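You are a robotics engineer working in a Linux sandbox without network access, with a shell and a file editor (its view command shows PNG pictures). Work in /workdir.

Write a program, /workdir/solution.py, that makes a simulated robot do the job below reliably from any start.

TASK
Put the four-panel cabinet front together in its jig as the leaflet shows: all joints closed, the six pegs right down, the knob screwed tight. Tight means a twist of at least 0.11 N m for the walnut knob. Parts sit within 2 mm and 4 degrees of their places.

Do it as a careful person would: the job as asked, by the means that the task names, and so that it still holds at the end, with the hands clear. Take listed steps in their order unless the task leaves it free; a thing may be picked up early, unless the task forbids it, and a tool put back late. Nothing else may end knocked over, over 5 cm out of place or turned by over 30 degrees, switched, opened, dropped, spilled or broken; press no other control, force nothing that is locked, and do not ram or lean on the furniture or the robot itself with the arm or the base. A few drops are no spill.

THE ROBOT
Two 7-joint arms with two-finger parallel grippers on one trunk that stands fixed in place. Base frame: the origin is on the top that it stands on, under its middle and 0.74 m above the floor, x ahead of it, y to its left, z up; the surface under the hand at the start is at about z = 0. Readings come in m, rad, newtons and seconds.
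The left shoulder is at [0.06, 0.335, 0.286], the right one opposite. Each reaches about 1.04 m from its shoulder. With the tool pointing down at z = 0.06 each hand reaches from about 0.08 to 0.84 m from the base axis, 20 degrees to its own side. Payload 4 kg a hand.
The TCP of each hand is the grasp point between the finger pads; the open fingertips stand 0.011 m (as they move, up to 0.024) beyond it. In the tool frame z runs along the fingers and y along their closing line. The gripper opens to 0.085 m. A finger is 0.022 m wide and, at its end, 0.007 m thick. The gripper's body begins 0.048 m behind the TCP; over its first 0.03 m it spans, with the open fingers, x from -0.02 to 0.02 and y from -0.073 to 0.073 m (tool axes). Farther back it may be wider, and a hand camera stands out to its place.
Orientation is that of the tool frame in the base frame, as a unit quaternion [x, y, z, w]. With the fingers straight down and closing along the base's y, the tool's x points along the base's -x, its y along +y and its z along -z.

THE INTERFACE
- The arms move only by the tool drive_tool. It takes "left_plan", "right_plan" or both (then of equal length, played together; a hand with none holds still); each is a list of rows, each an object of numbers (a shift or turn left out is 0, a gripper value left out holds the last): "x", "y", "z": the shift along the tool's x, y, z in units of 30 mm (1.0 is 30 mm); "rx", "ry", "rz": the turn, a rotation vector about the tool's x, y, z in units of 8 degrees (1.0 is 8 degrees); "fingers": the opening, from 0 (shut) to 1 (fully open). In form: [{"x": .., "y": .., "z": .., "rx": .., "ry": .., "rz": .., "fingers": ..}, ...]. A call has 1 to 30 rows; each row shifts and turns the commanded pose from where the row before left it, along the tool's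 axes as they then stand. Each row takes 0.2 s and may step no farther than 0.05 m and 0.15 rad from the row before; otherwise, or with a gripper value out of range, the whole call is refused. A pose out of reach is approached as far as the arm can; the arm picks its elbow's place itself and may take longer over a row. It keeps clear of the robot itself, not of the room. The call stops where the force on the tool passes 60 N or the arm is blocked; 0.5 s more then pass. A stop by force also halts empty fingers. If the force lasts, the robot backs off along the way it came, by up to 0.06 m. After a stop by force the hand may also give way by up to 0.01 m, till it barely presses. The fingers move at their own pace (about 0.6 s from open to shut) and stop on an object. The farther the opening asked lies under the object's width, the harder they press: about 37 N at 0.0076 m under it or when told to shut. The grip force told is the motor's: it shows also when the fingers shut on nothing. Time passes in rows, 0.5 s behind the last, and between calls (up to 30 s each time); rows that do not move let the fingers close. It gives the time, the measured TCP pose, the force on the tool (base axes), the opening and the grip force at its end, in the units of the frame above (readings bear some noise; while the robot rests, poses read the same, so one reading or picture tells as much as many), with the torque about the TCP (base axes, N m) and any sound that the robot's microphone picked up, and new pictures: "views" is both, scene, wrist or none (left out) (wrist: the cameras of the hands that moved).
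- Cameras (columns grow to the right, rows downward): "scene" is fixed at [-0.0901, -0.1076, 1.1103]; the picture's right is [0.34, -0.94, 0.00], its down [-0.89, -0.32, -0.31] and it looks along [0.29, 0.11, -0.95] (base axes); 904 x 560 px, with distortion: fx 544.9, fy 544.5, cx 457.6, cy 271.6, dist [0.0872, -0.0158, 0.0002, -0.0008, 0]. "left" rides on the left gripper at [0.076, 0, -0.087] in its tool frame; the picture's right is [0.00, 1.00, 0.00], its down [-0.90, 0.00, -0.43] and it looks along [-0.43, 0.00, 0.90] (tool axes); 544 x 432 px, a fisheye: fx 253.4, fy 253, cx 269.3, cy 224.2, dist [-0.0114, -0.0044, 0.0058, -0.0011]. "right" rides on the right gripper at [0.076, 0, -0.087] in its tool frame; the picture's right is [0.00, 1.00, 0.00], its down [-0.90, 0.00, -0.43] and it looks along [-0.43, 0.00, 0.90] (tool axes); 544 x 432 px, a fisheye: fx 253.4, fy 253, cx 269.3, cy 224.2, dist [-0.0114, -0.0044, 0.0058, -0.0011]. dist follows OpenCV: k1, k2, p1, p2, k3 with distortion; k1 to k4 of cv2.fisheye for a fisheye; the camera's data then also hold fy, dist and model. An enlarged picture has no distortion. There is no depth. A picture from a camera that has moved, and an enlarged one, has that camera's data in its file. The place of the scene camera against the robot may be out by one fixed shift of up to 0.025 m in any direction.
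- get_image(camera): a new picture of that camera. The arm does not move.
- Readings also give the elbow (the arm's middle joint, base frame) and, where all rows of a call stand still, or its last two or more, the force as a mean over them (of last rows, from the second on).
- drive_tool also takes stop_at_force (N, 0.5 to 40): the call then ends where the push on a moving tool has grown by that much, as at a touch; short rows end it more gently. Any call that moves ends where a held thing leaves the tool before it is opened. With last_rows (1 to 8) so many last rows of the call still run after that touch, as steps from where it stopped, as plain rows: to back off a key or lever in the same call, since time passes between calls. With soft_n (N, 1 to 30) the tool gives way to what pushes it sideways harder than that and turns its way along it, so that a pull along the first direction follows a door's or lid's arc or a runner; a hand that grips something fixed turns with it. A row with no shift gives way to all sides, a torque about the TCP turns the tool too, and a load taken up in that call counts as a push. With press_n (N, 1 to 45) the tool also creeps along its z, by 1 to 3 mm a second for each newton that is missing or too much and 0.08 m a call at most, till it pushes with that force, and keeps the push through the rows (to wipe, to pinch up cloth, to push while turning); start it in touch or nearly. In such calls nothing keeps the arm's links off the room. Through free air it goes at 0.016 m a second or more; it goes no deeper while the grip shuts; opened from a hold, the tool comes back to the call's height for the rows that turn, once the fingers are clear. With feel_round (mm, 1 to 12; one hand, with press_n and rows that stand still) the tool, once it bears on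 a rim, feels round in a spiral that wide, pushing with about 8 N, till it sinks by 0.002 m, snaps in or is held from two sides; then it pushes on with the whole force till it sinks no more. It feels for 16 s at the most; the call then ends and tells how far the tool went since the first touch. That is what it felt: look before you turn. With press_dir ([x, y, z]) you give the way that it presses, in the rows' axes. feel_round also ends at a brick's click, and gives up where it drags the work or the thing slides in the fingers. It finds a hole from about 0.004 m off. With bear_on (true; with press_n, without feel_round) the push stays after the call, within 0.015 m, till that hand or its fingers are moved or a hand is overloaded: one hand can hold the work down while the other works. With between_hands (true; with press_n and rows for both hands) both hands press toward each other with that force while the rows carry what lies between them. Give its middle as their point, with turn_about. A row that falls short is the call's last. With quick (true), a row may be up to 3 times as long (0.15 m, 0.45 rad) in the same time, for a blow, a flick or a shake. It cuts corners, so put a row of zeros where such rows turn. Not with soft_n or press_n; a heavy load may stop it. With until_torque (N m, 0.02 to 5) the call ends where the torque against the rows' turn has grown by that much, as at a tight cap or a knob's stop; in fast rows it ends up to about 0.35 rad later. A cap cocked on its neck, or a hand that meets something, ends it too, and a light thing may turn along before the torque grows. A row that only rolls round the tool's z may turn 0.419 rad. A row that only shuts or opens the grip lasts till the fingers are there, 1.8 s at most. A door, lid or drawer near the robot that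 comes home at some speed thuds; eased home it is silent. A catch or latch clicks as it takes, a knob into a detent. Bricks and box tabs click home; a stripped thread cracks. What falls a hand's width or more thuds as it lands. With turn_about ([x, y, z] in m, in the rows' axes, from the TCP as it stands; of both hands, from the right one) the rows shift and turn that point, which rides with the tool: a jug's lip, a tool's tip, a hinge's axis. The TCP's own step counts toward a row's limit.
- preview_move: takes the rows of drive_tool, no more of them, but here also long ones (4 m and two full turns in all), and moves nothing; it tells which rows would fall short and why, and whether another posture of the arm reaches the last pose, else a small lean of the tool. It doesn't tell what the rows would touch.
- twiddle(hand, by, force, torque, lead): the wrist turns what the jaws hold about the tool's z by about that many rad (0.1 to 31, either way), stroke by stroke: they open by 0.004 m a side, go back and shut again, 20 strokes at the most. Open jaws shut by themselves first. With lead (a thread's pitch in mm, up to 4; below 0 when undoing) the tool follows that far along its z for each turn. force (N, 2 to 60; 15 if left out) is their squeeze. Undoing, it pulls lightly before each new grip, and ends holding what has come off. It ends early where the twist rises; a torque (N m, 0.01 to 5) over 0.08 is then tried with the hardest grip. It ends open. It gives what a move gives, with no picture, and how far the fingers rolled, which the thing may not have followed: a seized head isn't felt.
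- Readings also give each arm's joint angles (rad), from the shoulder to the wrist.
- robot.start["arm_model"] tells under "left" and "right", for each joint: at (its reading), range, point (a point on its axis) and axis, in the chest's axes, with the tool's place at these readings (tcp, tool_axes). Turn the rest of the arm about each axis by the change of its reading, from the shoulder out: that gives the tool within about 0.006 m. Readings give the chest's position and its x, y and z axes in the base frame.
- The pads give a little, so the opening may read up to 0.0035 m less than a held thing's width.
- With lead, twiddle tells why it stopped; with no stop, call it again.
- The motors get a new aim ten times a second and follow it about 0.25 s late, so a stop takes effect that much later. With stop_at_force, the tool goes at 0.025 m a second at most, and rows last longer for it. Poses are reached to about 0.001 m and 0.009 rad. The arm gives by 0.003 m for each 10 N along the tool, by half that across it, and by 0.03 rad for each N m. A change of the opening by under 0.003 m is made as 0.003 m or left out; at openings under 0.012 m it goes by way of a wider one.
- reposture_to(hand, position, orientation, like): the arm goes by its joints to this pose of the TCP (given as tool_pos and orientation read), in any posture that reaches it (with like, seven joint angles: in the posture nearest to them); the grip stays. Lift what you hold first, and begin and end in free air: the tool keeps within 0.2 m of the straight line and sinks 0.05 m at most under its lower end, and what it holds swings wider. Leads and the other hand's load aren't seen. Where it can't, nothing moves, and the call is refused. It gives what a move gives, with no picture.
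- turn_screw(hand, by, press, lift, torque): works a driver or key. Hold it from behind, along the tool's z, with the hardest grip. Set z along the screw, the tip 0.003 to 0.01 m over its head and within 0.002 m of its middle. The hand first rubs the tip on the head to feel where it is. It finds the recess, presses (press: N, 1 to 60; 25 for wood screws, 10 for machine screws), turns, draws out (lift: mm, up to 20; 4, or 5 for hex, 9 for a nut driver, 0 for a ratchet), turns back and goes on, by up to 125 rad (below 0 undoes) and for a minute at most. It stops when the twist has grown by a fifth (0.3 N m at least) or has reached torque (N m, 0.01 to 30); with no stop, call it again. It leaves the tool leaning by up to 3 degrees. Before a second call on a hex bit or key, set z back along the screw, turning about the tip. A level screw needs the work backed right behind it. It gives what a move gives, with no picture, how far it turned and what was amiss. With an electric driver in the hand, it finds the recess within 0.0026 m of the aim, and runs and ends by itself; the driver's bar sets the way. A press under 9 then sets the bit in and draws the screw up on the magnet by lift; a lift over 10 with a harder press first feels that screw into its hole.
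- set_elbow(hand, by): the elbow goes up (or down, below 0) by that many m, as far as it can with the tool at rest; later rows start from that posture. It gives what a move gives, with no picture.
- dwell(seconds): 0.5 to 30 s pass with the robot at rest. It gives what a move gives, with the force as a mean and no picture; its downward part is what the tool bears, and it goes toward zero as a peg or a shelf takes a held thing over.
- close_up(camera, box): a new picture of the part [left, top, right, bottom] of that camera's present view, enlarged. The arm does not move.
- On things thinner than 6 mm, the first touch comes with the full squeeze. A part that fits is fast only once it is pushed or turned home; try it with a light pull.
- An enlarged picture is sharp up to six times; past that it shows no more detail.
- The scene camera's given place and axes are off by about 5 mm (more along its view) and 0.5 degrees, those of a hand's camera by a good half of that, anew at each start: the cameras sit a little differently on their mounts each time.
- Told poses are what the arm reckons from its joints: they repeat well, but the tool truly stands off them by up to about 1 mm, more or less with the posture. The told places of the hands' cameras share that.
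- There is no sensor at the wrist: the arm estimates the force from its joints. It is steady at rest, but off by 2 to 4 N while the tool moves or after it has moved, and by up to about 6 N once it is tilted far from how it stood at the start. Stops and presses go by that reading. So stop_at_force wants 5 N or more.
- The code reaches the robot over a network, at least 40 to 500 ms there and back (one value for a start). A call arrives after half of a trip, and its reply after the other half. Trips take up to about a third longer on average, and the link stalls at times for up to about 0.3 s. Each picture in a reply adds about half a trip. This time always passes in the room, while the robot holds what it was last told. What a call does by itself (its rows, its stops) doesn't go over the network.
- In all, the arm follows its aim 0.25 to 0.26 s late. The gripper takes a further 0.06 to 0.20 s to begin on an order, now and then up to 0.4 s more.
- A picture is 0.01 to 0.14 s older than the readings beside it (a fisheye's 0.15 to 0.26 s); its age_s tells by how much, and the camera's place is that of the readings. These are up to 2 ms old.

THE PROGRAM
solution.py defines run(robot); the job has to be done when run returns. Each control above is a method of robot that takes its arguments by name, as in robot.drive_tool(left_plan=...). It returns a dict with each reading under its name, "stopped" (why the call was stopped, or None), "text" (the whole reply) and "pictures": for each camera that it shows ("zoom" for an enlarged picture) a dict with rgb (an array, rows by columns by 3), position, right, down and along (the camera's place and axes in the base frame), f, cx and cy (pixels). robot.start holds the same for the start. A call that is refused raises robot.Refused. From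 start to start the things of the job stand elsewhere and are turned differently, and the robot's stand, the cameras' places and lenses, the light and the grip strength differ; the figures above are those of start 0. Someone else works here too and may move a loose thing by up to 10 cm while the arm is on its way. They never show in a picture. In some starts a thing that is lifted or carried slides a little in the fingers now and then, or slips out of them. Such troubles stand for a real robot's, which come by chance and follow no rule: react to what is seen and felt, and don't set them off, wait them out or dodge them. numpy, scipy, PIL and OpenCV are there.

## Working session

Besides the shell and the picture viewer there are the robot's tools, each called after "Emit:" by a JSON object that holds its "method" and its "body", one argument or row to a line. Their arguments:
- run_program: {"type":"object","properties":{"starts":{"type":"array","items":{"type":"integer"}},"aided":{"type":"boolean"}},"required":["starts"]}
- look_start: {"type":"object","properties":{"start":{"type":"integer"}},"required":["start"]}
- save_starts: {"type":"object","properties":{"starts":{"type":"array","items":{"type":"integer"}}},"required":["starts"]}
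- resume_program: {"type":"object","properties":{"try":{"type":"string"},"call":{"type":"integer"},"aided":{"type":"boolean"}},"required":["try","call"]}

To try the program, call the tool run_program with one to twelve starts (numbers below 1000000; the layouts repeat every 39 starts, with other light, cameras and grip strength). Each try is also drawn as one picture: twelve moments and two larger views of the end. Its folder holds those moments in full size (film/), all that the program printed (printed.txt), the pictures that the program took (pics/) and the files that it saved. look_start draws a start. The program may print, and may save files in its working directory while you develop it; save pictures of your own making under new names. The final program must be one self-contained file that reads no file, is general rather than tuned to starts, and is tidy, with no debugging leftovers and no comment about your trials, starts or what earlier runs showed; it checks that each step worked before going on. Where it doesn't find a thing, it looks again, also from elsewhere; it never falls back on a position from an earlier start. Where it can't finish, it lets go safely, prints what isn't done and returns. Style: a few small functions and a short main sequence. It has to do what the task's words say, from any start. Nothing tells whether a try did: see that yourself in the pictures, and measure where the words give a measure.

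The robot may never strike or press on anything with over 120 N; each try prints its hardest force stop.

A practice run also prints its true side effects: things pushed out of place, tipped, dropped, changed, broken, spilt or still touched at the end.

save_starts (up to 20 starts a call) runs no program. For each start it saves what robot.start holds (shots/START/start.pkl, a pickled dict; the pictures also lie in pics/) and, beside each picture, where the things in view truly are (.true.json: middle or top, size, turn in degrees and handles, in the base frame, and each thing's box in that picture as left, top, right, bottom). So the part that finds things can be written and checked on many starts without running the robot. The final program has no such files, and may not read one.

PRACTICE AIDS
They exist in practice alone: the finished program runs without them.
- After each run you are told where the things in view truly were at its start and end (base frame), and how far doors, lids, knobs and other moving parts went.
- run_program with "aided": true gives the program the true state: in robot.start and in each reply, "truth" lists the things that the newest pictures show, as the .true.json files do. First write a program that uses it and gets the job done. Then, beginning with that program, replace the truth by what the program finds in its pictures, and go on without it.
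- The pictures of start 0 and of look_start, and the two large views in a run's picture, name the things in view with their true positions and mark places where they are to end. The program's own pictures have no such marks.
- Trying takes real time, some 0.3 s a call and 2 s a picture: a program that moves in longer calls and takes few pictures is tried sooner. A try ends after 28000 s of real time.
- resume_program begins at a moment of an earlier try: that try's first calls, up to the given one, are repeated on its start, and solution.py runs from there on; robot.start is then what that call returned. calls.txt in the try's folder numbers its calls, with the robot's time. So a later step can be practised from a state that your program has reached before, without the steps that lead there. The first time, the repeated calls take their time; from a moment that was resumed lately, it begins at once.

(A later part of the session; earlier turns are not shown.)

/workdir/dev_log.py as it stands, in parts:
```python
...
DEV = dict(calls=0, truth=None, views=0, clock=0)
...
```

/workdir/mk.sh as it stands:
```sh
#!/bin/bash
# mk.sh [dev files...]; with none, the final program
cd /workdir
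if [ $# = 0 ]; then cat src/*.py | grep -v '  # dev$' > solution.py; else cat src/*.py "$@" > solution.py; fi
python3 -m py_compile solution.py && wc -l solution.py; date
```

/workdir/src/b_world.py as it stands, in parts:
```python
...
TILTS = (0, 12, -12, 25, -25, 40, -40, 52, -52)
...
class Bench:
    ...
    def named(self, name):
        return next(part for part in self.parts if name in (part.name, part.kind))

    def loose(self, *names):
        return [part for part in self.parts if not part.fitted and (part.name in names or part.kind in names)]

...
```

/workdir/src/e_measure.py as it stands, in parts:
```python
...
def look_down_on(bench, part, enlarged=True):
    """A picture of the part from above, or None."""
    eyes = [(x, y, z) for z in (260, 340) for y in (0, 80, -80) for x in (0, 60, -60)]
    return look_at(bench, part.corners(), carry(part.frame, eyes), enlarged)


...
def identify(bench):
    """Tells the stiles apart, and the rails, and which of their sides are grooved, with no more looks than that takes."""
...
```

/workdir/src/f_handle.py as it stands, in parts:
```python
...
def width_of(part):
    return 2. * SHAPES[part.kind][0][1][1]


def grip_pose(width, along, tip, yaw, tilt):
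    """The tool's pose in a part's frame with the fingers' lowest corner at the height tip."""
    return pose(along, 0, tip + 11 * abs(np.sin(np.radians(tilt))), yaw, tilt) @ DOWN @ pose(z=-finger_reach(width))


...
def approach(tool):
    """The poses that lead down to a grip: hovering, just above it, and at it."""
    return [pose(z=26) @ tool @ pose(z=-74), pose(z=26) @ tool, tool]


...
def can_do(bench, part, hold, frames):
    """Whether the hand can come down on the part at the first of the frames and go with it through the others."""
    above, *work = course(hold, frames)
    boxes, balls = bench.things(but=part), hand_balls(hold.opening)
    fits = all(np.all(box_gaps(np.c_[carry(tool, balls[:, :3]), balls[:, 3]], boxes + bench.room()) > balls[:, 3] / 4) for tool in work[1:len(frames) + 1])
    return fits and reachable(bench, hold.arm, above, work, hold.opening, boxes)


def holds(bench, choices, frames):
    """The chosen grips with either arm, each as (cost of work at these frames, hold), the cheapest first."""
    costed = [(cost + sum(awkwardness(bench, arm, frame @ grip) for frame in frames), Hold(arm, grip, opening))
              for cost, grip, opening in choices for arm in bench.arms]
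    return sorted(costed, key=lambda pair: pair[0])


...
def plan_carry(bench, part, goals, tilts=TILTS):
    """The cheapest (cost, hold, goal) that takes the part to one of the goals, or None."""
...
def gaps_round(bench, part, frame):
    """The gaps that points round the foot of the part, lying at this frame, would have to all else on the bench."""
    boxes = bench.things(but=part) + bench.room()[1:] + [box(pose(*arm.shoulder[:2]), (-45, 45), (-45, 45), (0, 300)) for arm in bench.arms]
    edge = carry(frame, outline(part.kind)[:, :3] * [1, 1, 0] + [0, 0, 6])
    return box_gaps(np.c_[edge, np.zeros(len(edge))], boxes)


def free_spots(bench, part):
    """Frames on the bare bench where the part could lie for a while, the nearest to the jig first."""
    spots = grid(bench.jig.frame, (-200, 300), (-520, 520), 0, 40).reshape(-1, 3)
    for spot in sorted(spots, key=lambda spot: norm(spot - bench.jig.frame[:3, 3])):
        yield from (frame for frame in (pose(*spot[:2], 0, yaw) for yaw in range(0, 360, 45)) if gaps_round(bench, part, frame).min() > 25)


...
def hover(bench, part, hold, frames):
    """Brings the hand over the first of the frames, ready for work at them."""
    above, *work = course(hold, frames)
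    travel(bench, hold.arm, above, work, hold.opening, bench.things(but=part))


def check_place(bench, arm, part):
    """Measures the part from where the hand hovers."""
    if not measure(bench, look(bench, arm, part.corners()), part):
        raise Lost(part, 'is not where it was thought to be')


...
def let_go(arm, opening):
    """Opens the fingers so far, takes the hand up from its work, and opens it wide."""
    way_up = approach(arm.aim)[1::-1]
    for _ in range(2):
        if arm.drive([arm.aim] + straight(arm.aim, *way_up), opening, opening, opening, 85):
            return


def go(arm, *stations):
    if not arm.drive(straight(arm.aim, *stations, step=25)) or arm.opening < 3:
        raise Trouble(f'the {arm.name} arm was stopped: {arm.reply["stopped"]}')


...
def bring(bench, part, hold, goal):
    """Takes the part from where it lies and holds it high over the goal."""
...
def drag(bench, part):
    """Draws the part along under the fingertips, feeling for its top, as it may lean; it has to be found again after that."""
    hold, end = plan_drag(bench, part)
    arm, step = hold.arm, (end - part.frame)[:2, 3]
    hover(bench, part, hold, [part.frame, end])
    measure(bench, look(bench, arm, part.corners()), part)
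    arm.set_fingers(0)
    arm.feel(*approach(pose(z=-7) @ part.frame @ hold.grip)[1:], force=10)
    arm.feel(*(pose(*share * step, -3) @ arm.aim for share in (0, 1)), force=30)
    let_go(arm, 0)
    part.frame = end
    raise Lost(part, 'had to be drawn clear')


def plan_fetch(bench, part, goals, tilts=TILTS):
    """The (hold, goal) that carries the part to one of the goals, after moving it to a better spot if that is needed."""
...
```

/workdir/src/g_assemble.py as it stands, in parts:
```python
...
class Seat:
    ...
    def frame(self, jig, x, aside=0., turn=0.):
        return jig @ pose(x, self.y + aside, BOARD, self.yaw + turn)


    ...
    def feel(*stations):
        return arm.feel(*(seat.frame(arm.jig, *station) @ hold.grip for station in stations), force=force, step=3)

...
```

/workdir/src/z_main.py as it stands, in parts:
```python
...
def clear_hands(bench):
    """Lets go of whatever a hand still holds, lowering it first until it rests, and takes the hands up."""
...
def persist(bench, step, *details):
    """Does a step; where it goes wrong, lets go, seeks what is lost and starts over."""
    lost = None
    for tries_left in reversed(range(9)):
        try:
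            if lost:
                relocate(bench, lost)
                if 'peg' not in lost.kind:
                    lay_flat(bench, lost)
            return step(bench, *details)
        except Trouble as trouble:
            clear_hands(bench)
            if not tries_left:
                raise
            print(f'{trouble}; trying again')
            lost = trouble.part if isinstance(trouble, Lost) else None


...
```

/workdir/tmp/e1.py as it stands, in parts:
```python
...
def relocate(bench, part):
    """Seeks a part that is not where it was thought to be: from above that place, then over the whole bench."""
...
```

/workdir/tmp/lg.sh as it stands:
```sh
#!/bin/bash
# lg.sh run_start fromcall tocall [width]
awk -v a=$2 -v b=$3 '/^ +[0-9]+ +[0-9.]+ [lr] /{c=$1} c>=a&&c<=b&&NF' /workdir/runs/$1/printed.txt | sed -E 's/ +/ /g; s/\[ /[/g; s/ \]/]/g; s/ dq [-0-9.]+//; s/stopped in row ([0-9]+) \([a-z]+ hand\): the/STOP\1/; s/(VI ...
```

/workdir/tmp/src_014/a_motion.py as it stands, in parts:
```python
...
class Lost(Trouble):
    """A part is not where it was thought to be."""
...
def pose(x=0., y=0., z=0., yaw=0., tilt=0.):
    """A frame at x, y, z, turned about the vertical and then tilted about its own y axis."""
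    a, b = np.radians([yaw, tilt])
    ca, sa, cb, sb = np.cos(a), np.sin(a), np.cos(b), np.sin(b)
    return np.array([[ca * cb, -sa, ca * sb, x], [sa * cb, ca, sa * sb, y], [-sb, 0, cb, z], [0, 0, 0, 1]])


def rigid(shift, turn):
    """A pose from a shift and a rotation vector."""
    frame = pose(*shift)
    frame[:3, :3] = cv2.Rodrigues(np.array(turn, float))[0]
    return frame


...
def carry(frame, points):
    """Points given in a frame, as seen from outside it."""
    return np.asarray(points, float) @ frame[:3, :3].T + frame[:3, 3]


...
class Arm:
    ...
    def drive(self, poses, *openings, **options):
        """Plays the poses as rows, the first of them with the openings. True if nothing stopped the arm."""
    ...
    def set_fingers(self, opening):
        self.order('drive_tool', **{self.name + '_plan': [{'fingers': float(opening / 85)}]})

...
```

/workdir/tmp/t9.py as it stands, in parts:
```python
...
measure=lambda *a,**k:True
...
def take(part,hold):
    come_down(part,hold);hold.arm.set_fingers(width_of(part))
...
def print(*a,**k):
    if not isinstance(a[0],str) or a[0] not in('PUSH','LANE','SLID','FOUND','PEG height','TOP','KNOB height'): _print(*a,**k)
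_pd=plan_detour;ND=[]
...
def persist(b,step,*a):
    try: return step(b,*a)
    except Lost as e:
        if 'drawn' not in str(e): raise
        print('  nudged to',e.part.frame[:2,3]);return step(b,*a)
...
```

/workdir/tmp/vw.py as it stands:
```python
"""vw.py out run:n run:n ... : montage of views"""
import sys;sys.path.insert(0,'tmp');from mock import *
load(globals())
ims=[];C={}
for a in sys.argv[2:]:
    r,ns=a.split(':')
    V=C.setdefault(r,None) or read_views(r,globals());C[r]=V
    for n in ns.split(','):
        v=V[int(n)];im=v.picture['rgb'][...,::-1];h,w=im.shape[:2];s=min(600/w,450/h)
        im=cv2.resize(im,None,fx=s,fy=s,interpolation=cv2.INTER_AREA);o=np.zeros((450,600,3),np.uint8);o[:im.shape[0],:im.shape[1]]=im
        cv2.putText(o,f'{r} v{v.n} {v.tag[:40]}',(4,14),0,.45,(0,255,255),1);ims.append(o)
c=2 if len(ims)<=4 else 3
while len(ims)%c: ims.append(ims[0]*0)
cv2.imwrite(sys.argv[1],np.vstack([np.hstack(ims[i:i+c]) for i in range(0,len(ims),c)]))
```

```bash
cd /workdir && cat > dev_x.py <<'EOF'

# ---- drop experiments
RNG = np.random.default_rng(int(time.time()) % 1000)
def lift(bench, part, hold):
    hover(bench, part, hold, [part.frame]); check_place(bench, hold.arm, part); take(part, hold)
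    go(hold.arm, *approach(hold.arm.aim)[1::-1])
def fling(bench, part):
    spot = next(s for s in free_spots(bench, part) if gaps_round(bench, part, s).min() > 55 and plan_carry(bench, part, [s], TILTS[:5]))
    hold, goal = plan_fetch(bench, part, [spot], TILTS[:5])
    bring(bench, part, hold, goal)
    arm = hold.arm
    a, v = RNG.uniform(0, 360), RNG.uniform(0, 25)
    step = pose(*carry(pose(yaw=a), (v, 0, 0)))
    arm.drive([step @ arm.aim, step @ step @ arm.aim], arm.opening + 4)
    arm.set_fingers(85)
    print('DROPPED', part.kind, v)
    part.frame = pose(*arm.measured[:2, 3])
def test_knob(bench):
    knob = bench.named('knob')
    for i in range(3):
        fling(bench, knob)
        relocate(bench, knob)
        view = look_down_on(bench, knob)
        if not measure(bench, view, knob): break
def test_peg(bench):
    peg = bench.loose('peg')[0]
    fling(bench, peg); peg.kind = 'fallen peg'
    relocate(bench, peg)
    measure(bench, look_down_on(bench, peg), peg)
def test_roll(bench, kind):
    identify(bench) if kind == 'rail' else None
    for part in bench.loose(kind):
        for side in (1, -1):
            w = width_of(part) / 2
            track = [part.frame @ rigid((0, w * side, up), (-side * angle, 0, 0)) @ pose(y=-w * side) for angle, up in zip(np.linspace(0, 1.03 if kind == 'muntin' else 1.2, 5), np.linspace(0, 4 if kind == 'muntin' else 14, 5))]
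            hold = next((h for _, h in holds(bench, [(0, grip_pose(2 * w, 0, 13, y, 0), 2 * w + 8) for y in (0, 180)], [part.frame]) if can_do(bench, part, h, track)), None)
            if hold and gaps_round(bench, part, part.frame @ pose(y=35 * side)).min() > 5:
                hover(bench, part, hold, track); check_place(bench, hold.arm, part)
                moved = part.frame @ inv(track[0])
                take(part, hold)
                hold.arm.feel(*(moved @ f @ hold.grip for f in track[1:]), force=20)
                let_go(hold.arm, hold.opening); go(hold.arm, pose(z=70) @ hold.arm.aim)
                print('PROVOKED side', kind)
                return recover(bench, part)
def recover(bench, part):
    once = [1]
    def step(bench):
        if once: once.pop(); raise Lost(part, 'was dropped on purpose')
        print('RECOVERED', part.kind, part.frame[:3, 3])
    persist(bench, step)
def test_lean(bench, kind):
    for i in range(40):
        side = RNG.choice([-1, 1])
        x, y = ((-86.5 - RNG.uniform(3, 14), RNG.uniform(-120, 120)), (RNG.uniform(-60, 120), side * (160 + RNG.uniform(2, 14))))[RNG.integers(2)]
        goal = bench.jig.frame @ pose(x, y, 38, RNG.uniform(0, 360))
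        part = bench.loose(kind)[RNG.integers(len(bench.loose(kind)))]
        plan = plan_carry(bench, part, [goal], TILTS[:3]) if gaps_round(bench, part, pose(z=-38) @ goal).min() == 0 else None
        if plan:
            _, hold, _ = plan
            bring(bench, part, hold, goal); go(hold.arm, goal @ hold.grip); let_go(hold.arm, hold.opening)
            part.frame = goal
            print('PROVOKED lean', kind, x, y)
            return recover(bench, part)
def assemble(bench):
    for test, *a in (test_roll, 'muntin'), (test_lean, 'panel'), (test_roll, 'rail'), (test_lean, 'rail'), (test_lean, 'muntin'), (test_peg,), (test_knob,):
        print('TEST', test.__name__, *a, 'call', DEV['calls'])
        try:
            test(bench, *a)
        except Trouble as t:
            print('TESTFAIL', t); clear_hands(bench)
            try:
                if isinstance(t, Lost): relocate(bench, t.part)
            except Trouble as t: print('TESTFAIL2', t)
        except Exception:
            print(traceback.format_exc()); clear_hands(bench)
EOF
sed -i "s/'TOP','KNOB height')/'TOP','KNOB height','LOWERED','BAND')/" tmp/t9.py; ./mk.sh dev_log.py dev_x.py; (time python3 tmp/t9.py $(seq 0 2 38) > tmp/o1.txt 2>&1 &  python3 tmp/t9.py $(seq 1 2 38) > tmp/o2.txt 2>&1; wait) ; cat tmp/o1.txt tmp/o2.txt | cut -c1-150
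```

```text
1656 solution.py
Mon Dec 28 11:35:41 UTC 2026
0 [313.  50.] clock 896 calls 337 rep 0 0 detours [] cpu 7.2
2 [ 313. -100.] clock 929 calls 338 rep 3 19 detours [] cpu 6.8
4 [ 313. -100.] clock 915 calls 337 rep 2 13 detours [] cpu 8.1
6 [313.   0.] clock 931 calls 339 rep 4 38 detours [] cpu 7.3
8 [313. 100.] clock 896 calls 335 rep 3 17 detours [] cpu 7.4
  nudged to [585.38 414.  ]
10 [313.   0.] clock 940 calls 346 rep 2 12 detours ['rail'] cpu 8.5
12 [313. 100.] clock 915 calls 339 rep 2 13 detours [] cpu 9.6
14 [313.   0.] clock 907 calls 339 rep 3 22 detours [] cpu 8.3
16 [ 313. -200.] clock 1026 calls 357 rep 8 76 detours [] cpu 6.6
  nudged to [ 243. -359.]
18 [313.   0.] clock 936 calls 344 rep 2 15 detours ['panel'] cpu 8.5
20 [ 313. -100.] clock 898 calls 331 rep 3 26 detours [] cpu 7.7
22 [ 313. -200.] clock 988 calls 348 rep 7 61 detours [] cpu 8.1
24 [313.   0.] clock 961 calls 346 rep 4 55 detours ['panel'] cpu 9.4
26 [313.   0.] clock 913 calls 339 rep 2 12 detours [] cpu 7.0
28 [313.   0.] clock 924 calls 334 rep 1 10 detours [] cpu 6.7
  nudged to [ 232. -370.]
30 [313.   0.] clock 932 calls 343 rep 4 38 detours ['panel'] cpu 9.0
  nudged to [ 239.62 -352.  ]
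32 [313. -50.] clock 916 calls 341 rep 4 21 detours ['panel'] cpu 9.3
34 [313. -50.] clock 898 calls 336 rep 2 18 detours [] cpu 5.3
  nudged to [ 222. -359.]
36 [313.   0.] clock 914 calls 339 rep 0 0 detours ['panel'] cpu 9.2
38 [313.   0.] clock 918 calls 337 rep 4 39 detours [] cpu 6.4
1 [313.   0.] clock 900 calls 337 rep 1 5 detours [] cpu 7.3
3 [313. 100.] clock 899 calls 337 rep 2 20 detours [] cpu 6.8
5 [313.   0.] clock 911 calls 334 rep 2 19 detours [] cpu 6.9
7 [313.   0.] clock 899 calls 336 rep 4 35 detours [] cpu 6.6
9 [ 313. -100.] clock 902 calls 338 rep 1 11 detours [] cpu 6.9
11 [313. 100.] clock 881 calls 335 rep 1 7 detours [] cpu 6.2
13 [313.   0.] clock 937 calls 342 rep 5 43 detours [] cpu 7.0
15 [313. -50.] clock 922 calls 335 rep 4 36 detours [] cpu 6.6
17 [313. 100.] clock 913 calls 338 rep 3 22 detours [] cpu 7.1
19 [313. 100.] clock 909 calls 338 rep 2 18 detours [] cpu 6.0
21 [313.   0.] clock 909 calls 339 rep 2 12 detours [] cpu 6.1
23 [313.   0.] clock 944 calls 337 rep 7 78 detours [] cpu 7.4
25 [313.   0.] clock 914 calls 337 rep 1 10 detours [] cpu 7.6
27 [313.   0.] clock 911 calls 336 rep 1 10 detours [] cpu 7.5
29 [313. 100.] clock 915 calls 340 rep 3 22 detours [] cpu 5.6
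31 [313. 100.] clock 910 calls 337 rep 2 16 detours [] cpu 6.5
33 [313.   0.] clock 916 calls 336 rep 3 26 detours [] cpu 6.7
35 [313.  50.] clock 919 calls 341 rep 5 39 detours [] cpu 6.2
37 [313.   0.] clock 931 calls 341 rep 3 24 detours [] cpu 8.1
real	2m37.123s
user	2m36.217s
sys	0m0.206s
```

Emit:
{"method": "run_program", "body": {
  "starts": [40,43,47,50,53,56,59,62,65,68],
  "aided": true
}}

```text
start 40: the program ran to its end; ended at 298 s after 158 calls; force stops 0; side effects: none; picture: runs/015_start40/film.png
truly, at the start (base frame, m): plain stile middle [0.488, 0.078, 0.01], turned -91.0 degrees; knob stile middle [0.185, 0.205, 0.014], turned -2.0 degrees; end rail middle [0.318, 0.312, 0.01], turned -89.0 degrees; double-grooved rail middle [0.487, 0.374, 0.01], turned 150.0 degrees; end rail middle [0.319, 0.435, 0.01], turned 166.0 degrees; muntin bar middle [0.483, -0.487, 0.01], turned -38.0 degrees; raised panel middle [0.346, -0.244, 0.01], turned -94.0 degrees; raised panel middle [0.144, -0.176, 0.01], turned -62.0 degrees; muntin bar middle [0.303, -0.531, 0.01], turned -141.0 degrees; raised panel middle [0.341, -0.358, 0.01], turned -99.0 degrees; raised panel middle [0.199, -0.396, 0.01], turned -76.0 degrees; draw peg middle [0.421, -0.204, 0.029], turned -89.0 degrees; draw peg middle [0.422, -0.239, 0.029], turned -89.0 degrees; draw peg middle [0.422, -0.274, 0.029], turned -89.0 degrees; draw peg middle [0.423, -0.309, 0.029], turned -89.0 degrees; draw peg middle [0.423, -0.344, 0.029], turned -89.0 degrees
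truly, at the end (base frame, m): plain stile middle [0.488, 0.078, 0.01], turned -91.0 degrees; knob stile middle [0.185, 0.205, 0.014], turned -2.0 degrees; end rail middle [0.37, -0.169, 0.026], turned -36.0 degrees; double-grooved rail middle [0.487, 0.374, 0.01], turned 150.0 degrees; end rail middle [0.319, 0.435, 0.01], turned 166.0 degrees; muntin bar middle [0.286, 0.172, 0.027], turned 20.0 degrees; raised panel middle [0.346, -0.244, 0.01], turned -94.0 degrees; raised panel middle [0.209, 0.001, 0.018], turned 16.0 degrees; muntin bar middle [0.303, -0.531, 0.01], turned -141.0 degrees; raised panel middle [0.341, -0.358, 0.01], turned -99.0 degrees; raised panel middle [0.199, -0.396, 0.01], turned -76.0 degrees; draw peg middle [0.152, 0.084, 0.021], turned -174.0 degrees; draw peg middle [0.422, -0.239, 0.029], turned -89.0 degrees; draw peg middle [0.422, -0.274, 0.029], turned -89.0 degrees; draw peg middle [0.423, -0.344, 0.029], turned -89.0 degrees; draw peg middle [0.423, -0.379, 0.029], turned -89.0 degrees

start 43: the program ran to its end; ended at 5 s after 4 calls; force stops 0; side effects: none; picture: runs/015_start43/film.png
truly, at the start (base frame, m): plain stile middle [0.381, 0.099, 0.01], turned 0.0 degrees; knob stile middle [0.429, 0.177, 0.014], turned -2.0 degrees; end rail middle [0.185, 0.214, 0.01], turned -118.0 degrees; double-grooved rail middle [0.527, 0.316, 0.01], turned -39.0 degrees; end rail middle [0.319, 0.389, 0.01], turned 22.0 degrees; muntin bar middle [0.54, -0.372, 0.01], turned 45.0 degrees; raised panel middle [0.338, -0.342, 0.01], turned -84.0 degrees; raised panel middle [0.202, -0.345, 0.01], turned -97.0 degrees; muntin bar middle [0.509, -0.595, 0.01], turned -25.0 degrees; raised panel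 middle [0.337, -0.463, 0.01], turned -90.0 degrees; raised panel middle [0.183, -0.478, 0.01], turned -95.0 degrees; draw peg middle [0.427, -0.317, 0.029], turned -92.0 degrees; draw peg middle [0.426, -0.352, 0.029], turned -92.0 degrees; draw peg middle [0.425, -0.387, 0.029], turned -92.0 degrees; draw peg middle [0.424, -0.422, 0.029], turned -92.0 degrees; draw peg middle [0.423, -0.457, 0.029], turned -92.0 degrees
truly, at the end (base frame, m): plain stile middle [0.381, 0.099, 0.01], turned 0.0 degrees; knob stile middle [0.429, 0.177, 0.014], turned -2.0 degrees; end rail middle [0.185, 0.214, 0.01], turned -118.0 degrees; double-grooved rail middle [0.527, 0.316, 0.01], turned -39.0 degrees; end rail middle [0.319, 0.389, 0.01], turned 22.0 degrees; muntin bar middle [0.54, -0.372, 0.01], turned 45.0 degrees; raised panel middle [0.338, -0.342, 0.01], turned -84.0 degrees; raised panel middle [0.202, -0.345, 0.01], turned -97.0 degrees; muntin bar middle [0.509, -0.595, 0.01], turned -25.0 degrees; raised panel middle [0.337, -0.463, 0.01], turned -90.0 degrees; raised panel middle [0.183, -0.478, 0.01], turned -95.0 degrees; draw peg middle [0.427, -0.317, 0.029], turned -92.0 degrees; draw peg middle [0.426, -0.352, 0.029], turned -92.0 degrees; draw peg middle [0.425, -0.387, 0.029], turned -92.0 degrees; draw peg middle [0.424, -0.422, 0.029], turned -92.0 degrees; draw peg middle [0.423, -0.457, 0.029], turned -92.0 degrees

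start 47: the program ran to its end; ended at 438 s after 186 calls; force stops 0; side effects: none; picture: runs/015_start47/film.png
truly, at the start (base frame, m): plain stile middle [0.329, 0.298, 0.01], turned 0.0 degrees; knob stile middle [0.298, 0.366, 0.014], turned 179.0 degrees; end rail middle [0.131, 0.442, 0.01], turned -104.0 degrees; double-grooved rail middle [0.571, 0.429, 0.01], turned 88.0 degrees; end rail middle [0.418, 0.573, 0.01], turned -71.0 degrees; muntin bar middle [0.168, -0.031, 0.01], turned 120.0 degrees; raised panel middle [0.325, -0.147, 0.01], turned -95.0 degrees; raised panel middle [0.165, -0.141, 0.01], turned -88.0 degrees; muntin bar middle [0.45, -0.365, 0.01], turned 7.0 degrees; raised panel middle [0.335, -0.269, 0.01], turned -89.0 degrees; raised panel middle [0.171, -0.284, 0.01], turned -94.0 degrees; draw peg middle [0.424, -0.138, 0.029], turned -68.0 degrees; draw peg middle [0.437, -0.171, 0.029], turned -68.0 degrees; draw peg middle [0.45, -0.203, 0.029], turned -68.0 degrees; draw peg middle [0.464, -0.235, 0.029], turned -68.0 degrees; draw peg middle [0.477, -0.268, 0.029], turned -68.0 degrees
truly, at the end (base frame, m): plain stile middle [0.328, 0.298, 0.01], turned 0.0 degrees; knob stile middle [0.298, 0.366, 0.014], turned 179.0 degrees; end rail middle [0.131, 0.442, 0.01], turned -104.0 degrees; double-grooved rail middle [0.571, 0.429, 0.01], turned 88.0 degrees; end rail middle [0.219, 0.236, 0.026], turned 23.0 degrees; muntin bar middle [0.168, -0.031, 0.01], turned 120.0 degrees; raised panel middle [0.264, -0.076, 0.018], turned 107.0 degrees; raised panel middle [0.165, -0.141, 0.01], turned -88.0 degrees; muntin bar middle [0.29, -0.18, 0.01], turned 47.0 degrees; raised panel middle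 [0.335, -0.269, 0.01], turned -89.0 degrees; raised panel middle [0.171, -0.284, 0.01], turned -94.0 degrees; draw peg middle [0.152, 0.102, 0.021], turned 180.0 degrees; draw peg middle [0.437, -0.171, 0.029], turned -68.0 degrees; draw peg middle [0.45, -0.203, 0.029], turned -68.0 degrees; draw peg middle [0.464, -0.235, 0.029], turned -68.0 degrees; draw peg middle [0.477, -0.268, 0.029], turned -68.0 degrees

start 50: the program ran to its end; ended at 268 s after 142 calls; force stops 0; side effects: none; picture: runs/015_start50/film.png
truly, at the start (base frame, m): plain stile middle [0.373, 0.3, 0.01], turned 0.0 degrees; knob stile middle [0.358, 0.381, 0.014], turned -2.0 degrees; end rail middle [0.303, 0.442, 0.01], turned -90.0 degrees; double-grooved rail middle [0.532, 0.486, 0.01], turned 50.0 degrees; end rail middle [0.238, 0.542, 0.01], turned 141.0 degrees; muntin bar middle [0.492, 0.005, 0.01], turned -70.0 degrees; raised panel middle [0.331, -0.137, 0.01], turned -87.0 degrees; raised panel middle [0.122, -0.057, 0.01], turned -82.0 degrees; muntin bar middle [0.381, -0.412, 0.01], turned 174.0 degrees; raised panel middle [0.348, -0.262, 0.01], turned -75.0 degrees; raised panel middle [0.122, -0.181, 0.01], turned -94.0 degrees; draw peg middle [0.441, -0.097, 0.029], turned -86.0 degrees; draw peg middle [0.444, -0.132, 0.029], turned -86.0 degrees; draw peg middle [0.446, -0.167, 0.029], turned -86.0 degrees; draw peg middle [0.448, -0.202, 0.029], turned -86.0 degrees; draw peg middle [0.451, -0.237, 0.029], turned -86.0 degrees
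truly, at the end (base frame, m): plain stile middle [0.373, 0.3, 0.01], turned 0.0 degrees; knob stile middle [0.358, 0.381, 0.014], turned -2.0 degrees; end rail middle [0.303, 0.442, 0.01], turned -90.0 degrees; double-grooved rail middle [0.401, -0.071, 0.024], turned 172.0 degrees; end rail middle [0.238, 0.542, 0.01], turned 141.0 degrees; muntin bar middle [0.492, 0.005, 0.01], turned -70.0 degrees; raised panel middle [0.202, 0.107, 0.018], turned -154.0 degrees; raised panel middle [0.122, -0.057, 0.01], turned -82.0 degrees; muntin bar middle [0.406, 0.265, 0.026], turned 17.0 degrees; raised panel middle [0.348, -0.262, 0.01], turned -75.0 degrees; raised panel middle [0.122, -0.181, 0.01], turned -94.0 degrees; draw peg middle [0.15, 0.139, 0.004], turned -163.0 degrees; draw peg middle [0.444, -0.132, 0.029], turned -86.0 degrees; draw peg middle [0.446, -0.167, 0.029], turned -86.0 degrees; draw peg middle [0.449, -0.202, 0.029], turned -86.0 degrees; draw peg middle [0.451, -0.237, 0.029], turned -86.0 degrees

start 53: the program ran to its end; ended at 271 s after 138 calls; force stops 0; side effects: none; picture: runs/015_start53/film.png
truly, at the start (base frame, m): plain stile middle [0.381, 0.228, 0.01], turned -9.0 degrees; knob stile middle [0.395, 0.307, 0.014], turned -4.0 degrees; end rail middle [0.586, 0.391, 0.01], turned -86.0 degrees; double-grooved rail middle [0.339, 0.503, 0.01], turned -116.0 degrees; end rail middle [0.188, 0.25, 0.01], turned 163.0 degrees; muntin bar middle [0.481, -0.467, 0.01], turned 86.0 degrees; raised panel middle [0.404, -0.23, 0.01], turned -84.0 degrees; raised panel middle [0.172, -0.134, 0.01], turned -85.0 degrees; muntin bar middle [0.17, -0.419, 0.01], turned 45.0 degrees; raised panel middle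 [0.326, -0.357, 0.01], turned -83.0 degrees; raised panel middle [0.179, -0.308, 0.01], turned -100.0 degrees; draw peg middle [0.481, -0.216, 0.029], turned -69.0 degrees; draw peg middle [0.494, -0.249, 0.029], turned -69.0 degrees; draw peg middle [0.507, -0.282, 0.029], turned -69.0 degrees; draw peg middle [0.52, -0.314, 0.029], turned -69.0 degrees; draw peg middle [0.532, -0.347, 0.029], turned -69.0 degrees
truly, at the end (base frame, m): plain stile middle [0.381, 0.229, 0.01], turned -9.0 degrees; knob stile middle [0.395, 0.307, 0.014], turned -4.0 degrees; end rail middle [0.416, -0.18, 0.028], turned -137.0 degrees; double-grooved rail middle [0.339, 0.503, 0.01], turned -116.0 degrees; end rail middle [0.188, 0.25, 0.01], turned 163.0 degrees; muntin bar middle [0.352, 0.19, 0.01], turned -19.0 degrees; raised panel middle [0.404, -0.23, 0.01], turned -84.0 degrees; raised panel middle [0.313, -0.179, 0.022], turned 112.0 degrees; muntin bar middle [0.17, -0.419, 0.01], turned 45.0 degrees; raised panel middle [0.326, -0.357, 0.01], turned -83.0 degrees; raised panel middle [0.179, -0.308, 0.01], turned -100.0 degrees; draw peg middle [0.194, 0.017, 0.004], turned 108.0 degrees; draw peg middle [0.495, -0.248, 0.029], turned -69.0 degrees; draw peg middle [0.508, -0.281, 0.029], turned -69.0 degrees; draw peg middle [0.52, -0.314, 0.029], turned -69.0 degrees; draw peg middle [0.533, -0.347, 0.029], turned -69.0 degrees

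start 56: the program ran to its end; ended at 367 s after 215 calls; force stops 0; side effects: none; picture: runs/015_start56/film.png
truly, at the start (base frame, m): plain stile middle [0.434, 0.297, 0.01], turned 2.0 degrees; knob stile middle [0.387, 0.404, 0.014], turned 8.0 degrees; end rail middle [0.339, 0.611, 0.01], turned 140.0 degrees; double-grooved rail middle [0.64, 0.423, 0.01], turned -45.0 degrees; end rail middle [0.298, 0.489, 0.01], turned 75.0 degrees; muntin bar middle [0.083, -0.193, 0.01], turned 124.0 degrees; raised panel middle [0.402, -0.15, 0.01], turned -93.0 degrees; raised panel middle [0.15, -0.041, 0.01], turned -69.0 degrees; muntin bar middle [0.42, -0.272, 0.01], turned -86.0 degrees; raised panel middle [0.326, -0.273, 0.01], turned -87.0 degrees; raised panel middle [0.188, -0.177, 0.01], turned -88.0 degrees; draw peg middle [0.471, -0.091, 0.029], turned -88.0 degrees; draw peg middle [0.473, -0.126, 0.029], turned -88.0 degrees; draw peg middle [0.474, -0.161, 0.029], turned -88.0 degrees; draw peg middle [0.475, -0.196, 0.029], turned -88.0 degrees; draw peg middle [0.476, -0.231, 0.029], turned -88.0 degrees
truly, at the end (base frame, m): plain stile middle [0.434, 0.297, 0.01], turned 2.0 degrees; knob stile middle [0.387, 0.404, 0.014], turned 8.0 degrees; end rail middle [0.279, -0.092, 0.017], turned -16.0 degrees; double-grooved rail middle [0.64, 0.423, 0.01], turned -45.0 degrees; end rail middle [0.298, 0.489, 0.01], turned 75.0 degrees; muntin bar middle [0.083, -0.193, 0.01], turned 124.0 degrees; raised panel middle [0.402, -0.15, 0.01], turned -93.0 degrees; raised panel middle [0.189, 0.201, 0.012], turned -106.0 degrees; muntin bar middle [0.299, -0.067, 0.041], turned 37.0 degrees; raised panel middle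 [0.326, -0.273, 0.01], turned -87.0 degrees; raised panel middle [0.188, -0.177, 0.01], turned -88.0 degrees; draw peg middle [0.158, 0.105, 0.021], turned 178.0 degrees; draw peg middle [0.473, -0.126, 0.029], turned -88.0 degrees; draw peg middle [0.474, -0.161, 0.029], turned -88.0 degrees; draw peg middle [0.475, -0.196, 0.029], turned -88.0 degrees; draw peg middle [0.476, -0.231, 0.029], turned -88.0 degrees

start 59: the program ran to its end; ended at 344 s after 146 calls; force stops 0; side effects: none; picture: runs/015_start59/film.png
truly, at the start (base frame, m): plain stile middle [0.324, 0.122, 0.01], turned 5.0 degrees; knob stile middle [0.385, 0.187, 0.014], turned -2.0 degrees; end rail middle [0.29, 0.241, 0.01], turned -93.0 degrees; double-grooved rail middle [0.551, 0.312, 0.01], turned 134.0 degrees; end rail middle [0.382, 0.358, 0.01], turned -157.0 degrees; muntin bar middle [0.499, -0.245, 0.01], turned 76.0 degrees; raised panel middle [0.328, -0.336, 0.01], turned -89.0 degrees; raised panel middle [0.162, -0.264, 0.01], turned -70.0 degrees; muntin bar middle [0.103, -0.559, 0.01], turned -58.0 degrees; raised panel middle [0.328, -0.452, 0.01], turned -90.0 degrees; raised panel middle [0.243, -0.452, 0.01], turned -70.0 degrees; draw peg middle [0.415, -0.362, 0.029], turned -72.0 degrees; draw peg middle [0.426, -0.396, 0.029], turned -72.0 degrees; draw peg middle [0.437, -0.429, 0.029], turned -72.0 degrees; draw peg middle [0.448, -0.462, 0.029], turned -72.0 degrees; draw peg middle [0.458, -0.496, 0.029], turned -72.0 degrees
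truly, at the end (base frame, m): plain stile middle [0.324, 0.122, 0.01], turned 5.0 degrees; knob stile middle [0.385, 0.187, 0.014], turned -2.0 degrees; end rail middle [0.29, 0.241, 0.01], turned -93.0 degrees; double-grooved rail middle [0.551, 0.312, 0.01], turned 134.0 degrees; end rail middle [0.211, -0.118, 0.02], turned -82.0 degrees; muntin bar middle [0.499, -0.245, 0.01], turned 76.0 degrees; raised panel middle [0.328, -0.336, 0.01], turned -89.0 degrees; raised panel middle [0.162, -0.264, 0.01], turned -70.0 degrees; muntin bar middle [0.167, -0.527, 0.01], turned -36.0 degrees; raised panel middle [0.258, 0.067, 0.026], turned -136.0 degrees; raised panel middle [0.243, -0.452, 0.01], turned -70.0 degrees; draw peg middle [0.13, 0.007, 0.004], turned 8.0 degrees; draw peg middle [0.426, -0.396, 0.029], turned -72.0 degrees; draw peg middle [0.437, -0.429, 0.029], turned -72.0 degrees; draw peg middle [0.447, -0.462, 0.029], turned -72.0 degrees; draw peg middle [0.458, -0.496, 0.029], turned -72.0 degrees

start 62: the program ran to its end; ended at 565 s after 290 calls; force stops 0; side effects: none; picture: runs/015_start62/film.png
truly, at the start (base frame, m): plain stile middle [0.37, 0.207, 0.01], turned -6.0 degrees; knob stile middle [0.397, 0.285, 0.014], turned 1.0 degrees; end rail middle [0.225, 0.413, 0.01], turned -8.0 degrees; double-grooved rail middle [0.651, 0.357, 0.01], turned -52.0 degrees; end rail middle [0.375, 0.488, 0.01], turned 58.0 degrees; muntin bar middle [0.408, -0.264, 0.01], turned -93.0 degrees; raised panel middle [0.343, -0.24, 0.01], turned -81.0 degrees; raised panel middle [0.162, -0.236, 0.01], turned -121.0 degrees; muntin bar middle [0.534, -0.477, 0.01], turned 155.0 degrees; raised panel middle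 [0.333, -0.366, 0.01], turned -103.0 degrees; raised panel middle [0.206, -0.37, 0.01], turned -94.0 degrees; draw peg middle [0.484, -0.228, 0.029], turned -89.0 degrees; draw peg middle [0.485, -0.263, 0.029], turned -89.0 degrees; draw peg middle [0.486, -0.298, 0.029], turned -89.0 degrees; draw peg middle [0.486, -0.333, 0.029], turned -89.0 degrees; draw peg middle [0.487, -0.368, 0.029], turned -89.0 degrees
truly, at the end (base frame, m):

start 65: the program ran to its end; ended at 274 s after 145 calls; force stops 0; side effects: none; picture: runs/015_start65/film.png
truly, at the start (base frame, m): plain stile middle [0.119, 0.175, 0.01], turned 11.0 degrees; knob stile middle [0.319, 0.286, 0.014], turned -2.0 degrees; end rail middle [0.175, 0.417, 0.01], turned -83.0 degrees; double-grooved rail middle [0.53, 0.424, 0.01], turned -56.0 degrees; end rail middle [0.259, 0.353, 0.01], turned 97.0 degrees; muntin bar middle [0.599, -0.355, 0.01], turned 54.0 degrees; raised panel middle [0.371, -0.234, 0.01], turned -90.0 degrees; raised panel middle [0.121, -0.106, 0.01], turned -124.0 degrees; muntin bar middle [0.266, -0.421, 0.01], turned -53.0 degrees; raised panel middle [0.368, -0.36, 0.01], turned -89.0 degrees; raised panel middle [0.191, -0.263, 0.01], turned -122.0 degrees; draw peg middle [0.456, -0.199, 0.029], turned -86.0 degrees; draw peg middle [0.458, -0.234, 0.029], turned -86.0 degrees; draw peg middle [0.46, -0.269, 0.029], turned -86.0 degrees; draw peg middle [0.462, -0.304, 0.029], turned -86.0 degrees; draw peg middle [0.465, -0.339, 0.029], turned -86.0 degrees
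truly, at the end (base frame, m):

start 68: the program ran to its end; ended at 532 s after 300 calls; force stops 0; side effects: door knob on the floor; picture: runs/015_start68/film.png
truly, at the start (base frame, m): plain stile middle [0.317, 0.296, 0.01], turned 2.0 degrees; knob stile middle [0.354, 0.371, 0.014], turned 4.0 degrees; end rail middle [0.37, 0.587, 0.01], turned -90.0 degrees; double-grooved rail middle [0.519, 0.496, 0.01], turned -167.0 degrees; end rail middle [0.261, 0.49, 0.01], turned 90.0 degrees; muntin bar middle [0.462, -0.382, 0.01], turned -38.0 degrees; raised panel middle [0.395, -0.144, 0.01], turned -106.0 degrees; raised panel middle [0.177, -0.124, 0.01], turned -83.0 degrees; muntin bar middle [0.156, -0.239, 0.01], turned 58.0 degrees; raised panel middle [0.288, -0.148, 0.01], turned -108.0 degrees; raised panel middle [0.261, -0.283, 0.01], turned -92.0 degrees; draw peg middle [0.506, -0.103, 0.029], turned -74.0 degrees; draw peg middle [0.515, -0.136, 0.029], turned -74.0 degrees; draw peg middle [0.525, -0.17, 0.029], turned -74.0 degrees; draw peg middle [0.535, -0.204, 0.029], turned -74.0 degrees; draw peg middle [0.544, -0.237, 0.029], turned -74.0 degrees
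truly, at the end (base frame, m): plain stile middle [0.317, 0.296, 0.01], turned 2.0 degrees; knob stile middle [0.354, 0.371, 0.014], turned 4.0 degrees; end rail middle [0.298, 0.271, 0.04], turned -50.0 degrees; double-grooved rail middle [0.519, 0.496, 0.01], turned -167.0 degrees; end rail middle [0.261, 0.49, 0.01], turned 90.0 degrees; muntin bar middle [0.299, -0.206, 0.011], turned -146.0 degrees; raised panel middle [0.396, -0.144, 0.01], turned -106.0 degrees; raised panel middle [0.177, -0.124, 0.01], turned -83.0 degrees; muntin bar middle [0.156, -0.239, 0.01], turned 58.0 degrees; raised panel middle [0.354, 0.268, 0.03], turned 176.0 degrees; raised panel middle [0.261, -0.283, 0.01], turned -92.0 degrees; draw peg middle [0.131, 0.122, 0.004], turned -133.0 degrees; draw peg middle [0.515, -0.136, 0.029], turned -74.0 degrees; draw peg middle [0.525, -0.17, 0.029], turned -74.0 degrees; draw peg middle [0.535, -0.204, 0.029], turned -74.0 degrees; draw peg middle [0.544, -0.237, 0.029], turned -74.0 degrees
```

```bash
cd /workdir && cat runs/015_start43/printed.txt | cut -c1-200 | head -20; for d in $(ls -d runs/015_start* | sort -V); do echo "== $d"; grep "^TEST\|PROVOKED\|RECOVERED\|trying again\|DROPPED\|Error\|^Not" $d/printed.txt | sed 's/; trying again//;s/^TEST test_/\n/;s/call.*//;s/the [a-z ]* was dropped on purpose//;s/had to be //;s/ \+/ /g' | awk '/^$/{next} /^(roll|lean|peg|knob) /{printf "\n  %s:",$0;next} /PROVOKED|DROPPED/{printf " P";next} /RECOVERED/{printf " OK";next} {printf " [%s]",$0}' | cut -c1-260; echo; done
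```

```text
  VIEW 0 call 0 run/run
  VIEW 1 call 0 run/run
     1    1.5 l find_jig  run       n 2 to [482.6  25.  362. ] err [-0.6  0.1 -0.2] [-0. -4.  0.] dq 0.01 w 85.3 F [-0.3 -3.1 -0.3] 
  VIEW 2 call 2 look/find_jig/run/run
     3    3.9 r find_jig  run       n 2 to [ 411.2 -413.7  296.2] err [ 0.2 -0.4 -0.5] [ 2. -6. -0.] dq 0.01 w 85.3 F [0.7 0.7 0.2] 
  VIEW 3 call 4 look/find_jig/run/run
Not done, because the jig is not to be seen. Not fitted: nothing.
END clock 3.9 calls 4 cpu 2.192876375
                                                                                                                                                                                                        
== runs/015_start40

  roll muntin :
  lean panel : P OK
  roll rail :
  lean rail : P OK
  lean muntin : P OK
  peg : P
  knob : P P P

== runs/015_start43
 [Not done, because the jig is not to be seen. Not fitted: nothing.]

== runs/015_start47

  roll muntin :
  lean panel : P OK
  roll rail :
  lean rail : P [the rail drawn clear] OK
  lean muntin : P [the muntin drawn clear] [the muntin drawn clear] [the fallen muntin rolled over] [the fallen muntin rolled over] OK
  peg : P
  knob : P

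== runs/015_start50

  roll muntin :
  lean panel : P OK
  roll rail :
  lean rail : P [no hand can get at the rail] OK
  lean muntin : P OK
  peg : P
  knob : P P

== runs/015_start53

  roll muntin :
  lean panel : P OK
  roll rail :
  lean rail : P [no hand can get at the rail] OK
  lean muntin : P OK
  peg : P
  knob : P

== runs/015_start56

  roll muntin :
  lean panel : P OK
  roll rail :
  lean rail : P [the rail drawn clear] [the rail drawn clear] [the rail drawn clear] [the rail drawn clear] [the rail drawn clear] OK
  lean muntin : P [a muntin is not to be found] OK
  peg : P
  knob : P P

== runs/015_start59

  roll muntin :
  lean panel : P OK
  roll rail :
  lean rail : P OK
  lean muntin : [TESTFAIL the muntin slipped out of the fingers]
  peg : P
  knob : P

== runs/015_start62

  roll muntin :
  lean panel : P OK
  roll rail :
  lean rail : P [the rail drawn clear] [the fallen rail rolled over] [the fallen rail rolled over] [the fallen rail rolled over] [the fallen rail rolled over] [the fallen rail rolled over] [the fallen rail rolled over] [TESTFAIL the fallen rail rolled over]
  lean muntin : P [the muntin drawn clear] [the muntin drawn clear] [the muntin drawn clear] OK
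  peg : P
  knob : P P [TESTFAIL the knob is not where it was thought to be]

== runs/015_start65

  roll muntin :
  lean panel : [TESTFAIL the panel slipped out of the fingers]
  roll rail :
  lean rail : P OK
  lean muntin : P OK
  peg : P
  knob : P P

== runs/015_start68

  roll muntin :
  lean panel : P OK
  roll rail :
  lean rail : P [a rail is not to be found] OK
  lean muntin : P [the muntin drawn clear] [the muntin drawn clear] [the fallen muntin rolled over] [the fallen muntin rolled over] [the fallen muntin rolled over] [the fallen muntin rolled over] [the fallen muntin rolled over] [TESTFAIL the fallen muntin roll
  peg : P
  knob : P P [TESTFAIL a knob is not to be found]
```

```bash
cd /workdir && python3 tmp/vw.py tmp/a.jpg 015_start43:0,1,2,3; tmp/lg.sh 015_start62 60 125 170 | grep -v " move \|come_down" | head -70
```

```text
 VIEW 26 look_at
 MEASURE v26 panel True moved [-2.23 -1.71] -1.6 jig [67.77 -184.06] 78.5 | raised panel off [-1.23 0.29] -179.6 z [-0.001, 0.035] tilt 10
RECOVERED panel [378.77 -181.71 0.]
TEST test_roll rail call 62
 VIEW 27 look_at
 MEASURE v27 stile True moved [-2.2 0.63] -1.3 jig [85.02 283.31] 0.8 | knob stile off [-0.2 0.63] -0.3 z [0.0, 0.028] tilt 0
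 VIEW 28 look_at
 MEASURE v28 stile True moved [-2.73 -3.03] 0.3 jig [57.62 204.6] 174.4 | plain stile off [-0.73 -0.03] -179.7 z [0.0, 0.02] tilt 0
 68 133.5 l REPOSTURE [0.42 0.13 0.26 2.22 -0.04 0.81 0.91] -> [-0.59 0.91 -0.5 1.2 0.43 1.13 2.69] got [-0.58 0.92 -0.5 1.2 0.44 1.13 2.68] 
 VIEW 29 look_at
 MEASURE v29 rail True moved [0.32 -0.65] 1.4 jig [339.42 354.46] 37.5 | double-grooved rail off [0.32 -0.65] -0.6 z [0.0, 0.02] tilt 0
BAND 0.6810241
 VIEW 30 look_at
 MEASURE v30 rail True moved [-2.43 1.28] -0.4 jig [63.46 484.93] 147.7 | end rail off [0.57 -0.72] -0.4 z [0.0, 0.02] tilt 0
BAND 0.003806591
 74 152.8 l REPOSTURE [0.8 0.44 0.95 2.31 -0.61 0.65 -2.01] -> [-1.55 0.09 0. 2.26 -0. 0.79 -2.64] got [-1.45 0.09 0.11 2.26 -0.02 0.79 -2.61] 
 VIEW 31 look_at
 MEASURE v31 rail True moved [-2.37 -1.57] -1.8 jig [-86.36 409.82] 82.3 | end rail off [0.63 -0.57] 0.2 z [0.0, 0.02] tilt 0
BAND 0.013102055
TEST test_lean rail call 76
 VIEW 32 check_place
 MEASURE v32 rail middle rail True moved [-0.8 -0.11] 0.0 jig [338.62 354.35] 37.5 | double-grooved rail off [-0.48 -0.76] -0.6 z [0.0, 0.02] tilt 0
 81 166.0 l fingers 0.0 err [0.17 -0.19 0.5] w 31.5 F [0.2 -0.3 2.9] 
 82 168.0 l go bring n 5 to [634.6 344.1 127.2] err [-0.43 -0.09 1.2] [1. -4. 1.] w 31.5 F [0.5 0.9 0.5] 
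 83 170.7 l REPOSTURE [-0.39 0.91 -0.76 1.26 0.62 1.2 -1.04] -> [0.27 0.5 -0.43 1.85 0.6 1.16 -0.84] got [0.29 0.49 -0.41 1.84 0.58 1.16 -0.83] 
 84 175.0 l REPOSTURE [0.29 0.49 -0.41 1.84 0.58 1.16 -0.83] -> [1.14 0.35 0. 1.94 -0. 0.85 0.33] got [1.12 0.35 -0.03 1.94 0.01 0.85 0.32] 
 86 177.7 l go test_lean n 5 to [216.9 -16.7 65.2] err [0.72 -0.64 -0.2] [-1. 1. 3.] w 31.5 F [0.2 -1.1 2.2] 
 87 180.0 l let_go test_lean n 4 to [217.2 -16.9 165.1] err [-0.11 0.07 0.38] [-2. -6. 0.] w 85.3 F [0.2 -0.4 1.1] 
PROVOKED lean rail -92.43352026520962 -39.18270166934522
STEP step call 87 clock 180.0
the middle rail was dropped on purpose; trying again
 VIEW 33 look_at
 VIEW 34 look_at
 MEASURE v34 rail False moved [0. 0.] 0.0 jig [-125.23 -44.67] 84.1 | double-grooved rail off [0. 0.] 179.0 z [0.0, 0.032] tilt 90
 MEASURE v34 fallen rail True moved [-0.21 0.83] -0.3 jig [-125.45 -43.85] 83.8 | double-grooved rail off [-0.21 0.83] -91.3 z [0.0, 0.032] tilt 90
 VIEW 35 drag
 MEASURE v35 rail False moved [0. 0.] 0.0 jig [-125.45 -43.85] 83.8 | double-grooved rail off [-0.21 0.83] 178.7 z [0.0, 0.032] tilt 90
 94 188.8 l fingers 0.0 err [-0.05 -0.1 -0.08] w 0.0 F [-0.2 0.3 2.] 
 95 193.9 l feel drag n23 to [185.8 -41.2 38.6] err [0.51 -0.83 17.37] [1. 2. -3.] w 0.0 F [-0.7 1.8 3.4] STOP22 force on the tool changed
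 96 198.0 l feel drag n16 to [125.7 -7. 53.] err [-0.48 0.3 2.9] [-3. -1. -2.] w 0.0 F [3.1 -1. 10.3] 
 97 200.0 l let_go drag n 4 to [125.8 -7.1 153.] err [-0.8 1.28 -0.5] [1. -3. -0.] w 85.3 F [1.2 0. 0.7] 
the rail had to be drawn clear; trying again
 VIEW 36 look_at
 VIEW 37 look_at
 MEASURE v37 rail False moved [0. 0.] 0.0 jig [-185.28 -11.77] 84.1 | double-grooved rail off [1. -3.] -2.0 z [0.0, 0.032] tilt 90
 MEASURE v37 fallen rail True moved [-1.42 2.77] -0.4 jig [-186.71 -9.01] 83.7 | double-grooved rail off [-0.42 -0.23] 87.6 z [0.0, 0.032] tilt 90
 VIEW 38 check_place
 MEASURE v38 fallen rail True moved [0.21 -0.02] 0.2 jig [-186.5 -9.03] 83.9 | double-grooved rail off [-0.21 -0.26] 87.8 z [0.0, 0.032] tilt 90
 106 210.8 l fingers 0.0 err [0.01 0.46 0.51] w 20.0 F [0. -0.5 2.8] 
 107 213.1 l feel roll_over n 8 to [161. -10.2 32.7] err [0.15 0.32 -0.03] [-2. -0. 6.] w 20.0 F [-0.8 0.2 0.5] 
 108 215.3 l let_go roll_over n 4 to [219.6 -16.6 103.6] err [0.32 0.41 0.34] [-4. 4. 1.] w 85.3 F [-0.2 -0.8 1.7] 
 109 216.8 l go roll_over n 3 to [219.7 -16.4 163.7] err [0.59 0.45 0.2] [-1. 1. -0.] w 85.3 F [-1.5 -1.1 -1.9] 
the fallen rail had to be rolled over; trying again
 VIEW 39 look_at
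 VIEW 40 look_at
 MEASURE v40 rail False moved [0. 0.] 0.0 jig [-182.28 -11.77] 84.1 | double-grooved rail off [2. -2.] 0.0 z [0.0, 0.032] tilt 90
 MEASURE v40 fallen rail True moved [-2.4 2.97] 0.2 jig [-184.69 -8.8] 84.3 | double-grooved rail off [-0.4 0.97] 90.2 z [0.0, 0.032] tilt 90
 VIEW 41 check_place
 MEASURE v41 fallen rail True moved [-0.07 -0.7] 0.0 jig [-184.76 -9.5] 84.3 | double-grooved rail off [-0.47 0.27] 90.2 z [0.0, 0.032] tilt 90
 118 229.8 l fingers 0.0 err [0.27 -0.47 0.01] w 20.0 F [0.6 0.7 4.] 
 119 232.1 l feel roll_over n 8 to [162.8 -10.4 32.7] err [0.69 -0.66 -0.33] [2. -2. -3.] w 20.0 F [-1.1 1.2 1.] 
 120 234.4 l let_go roll_over n 4 to [221.4 -16.4 103.6] err [-0.08 -0.56 0.44] [3. -0. -4.] w 85.3 F [-0.8 0.1 0.2] 
 121 235.7 l go roll_over n 3 to [221.3 -16.7 163.7] err [0.25 -0.34 0.56] [2. -3. -2.] w 85.3 F [0.4 0.9 -2.] 
the fallen rail had to be rolled over; trying again
 VIEW 42 look_at
 VIEW 43 look_at
 MEASURE v43 rail False moved [0. 0.] 0.0 jig [-179.28 -11.76] 84.1 | double-grooved rail off [3. -2.] -180.0 z [0.0, 0.032] tilt 90
 MEASURE v43 fallen rail True moved [-2.46 2.47] 0.2 jig [-181.75 -9.3] 84.3 | double-grooved rail off [0.54 0.47] -89.8 z [0.0, 0.032] tilt 90
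```

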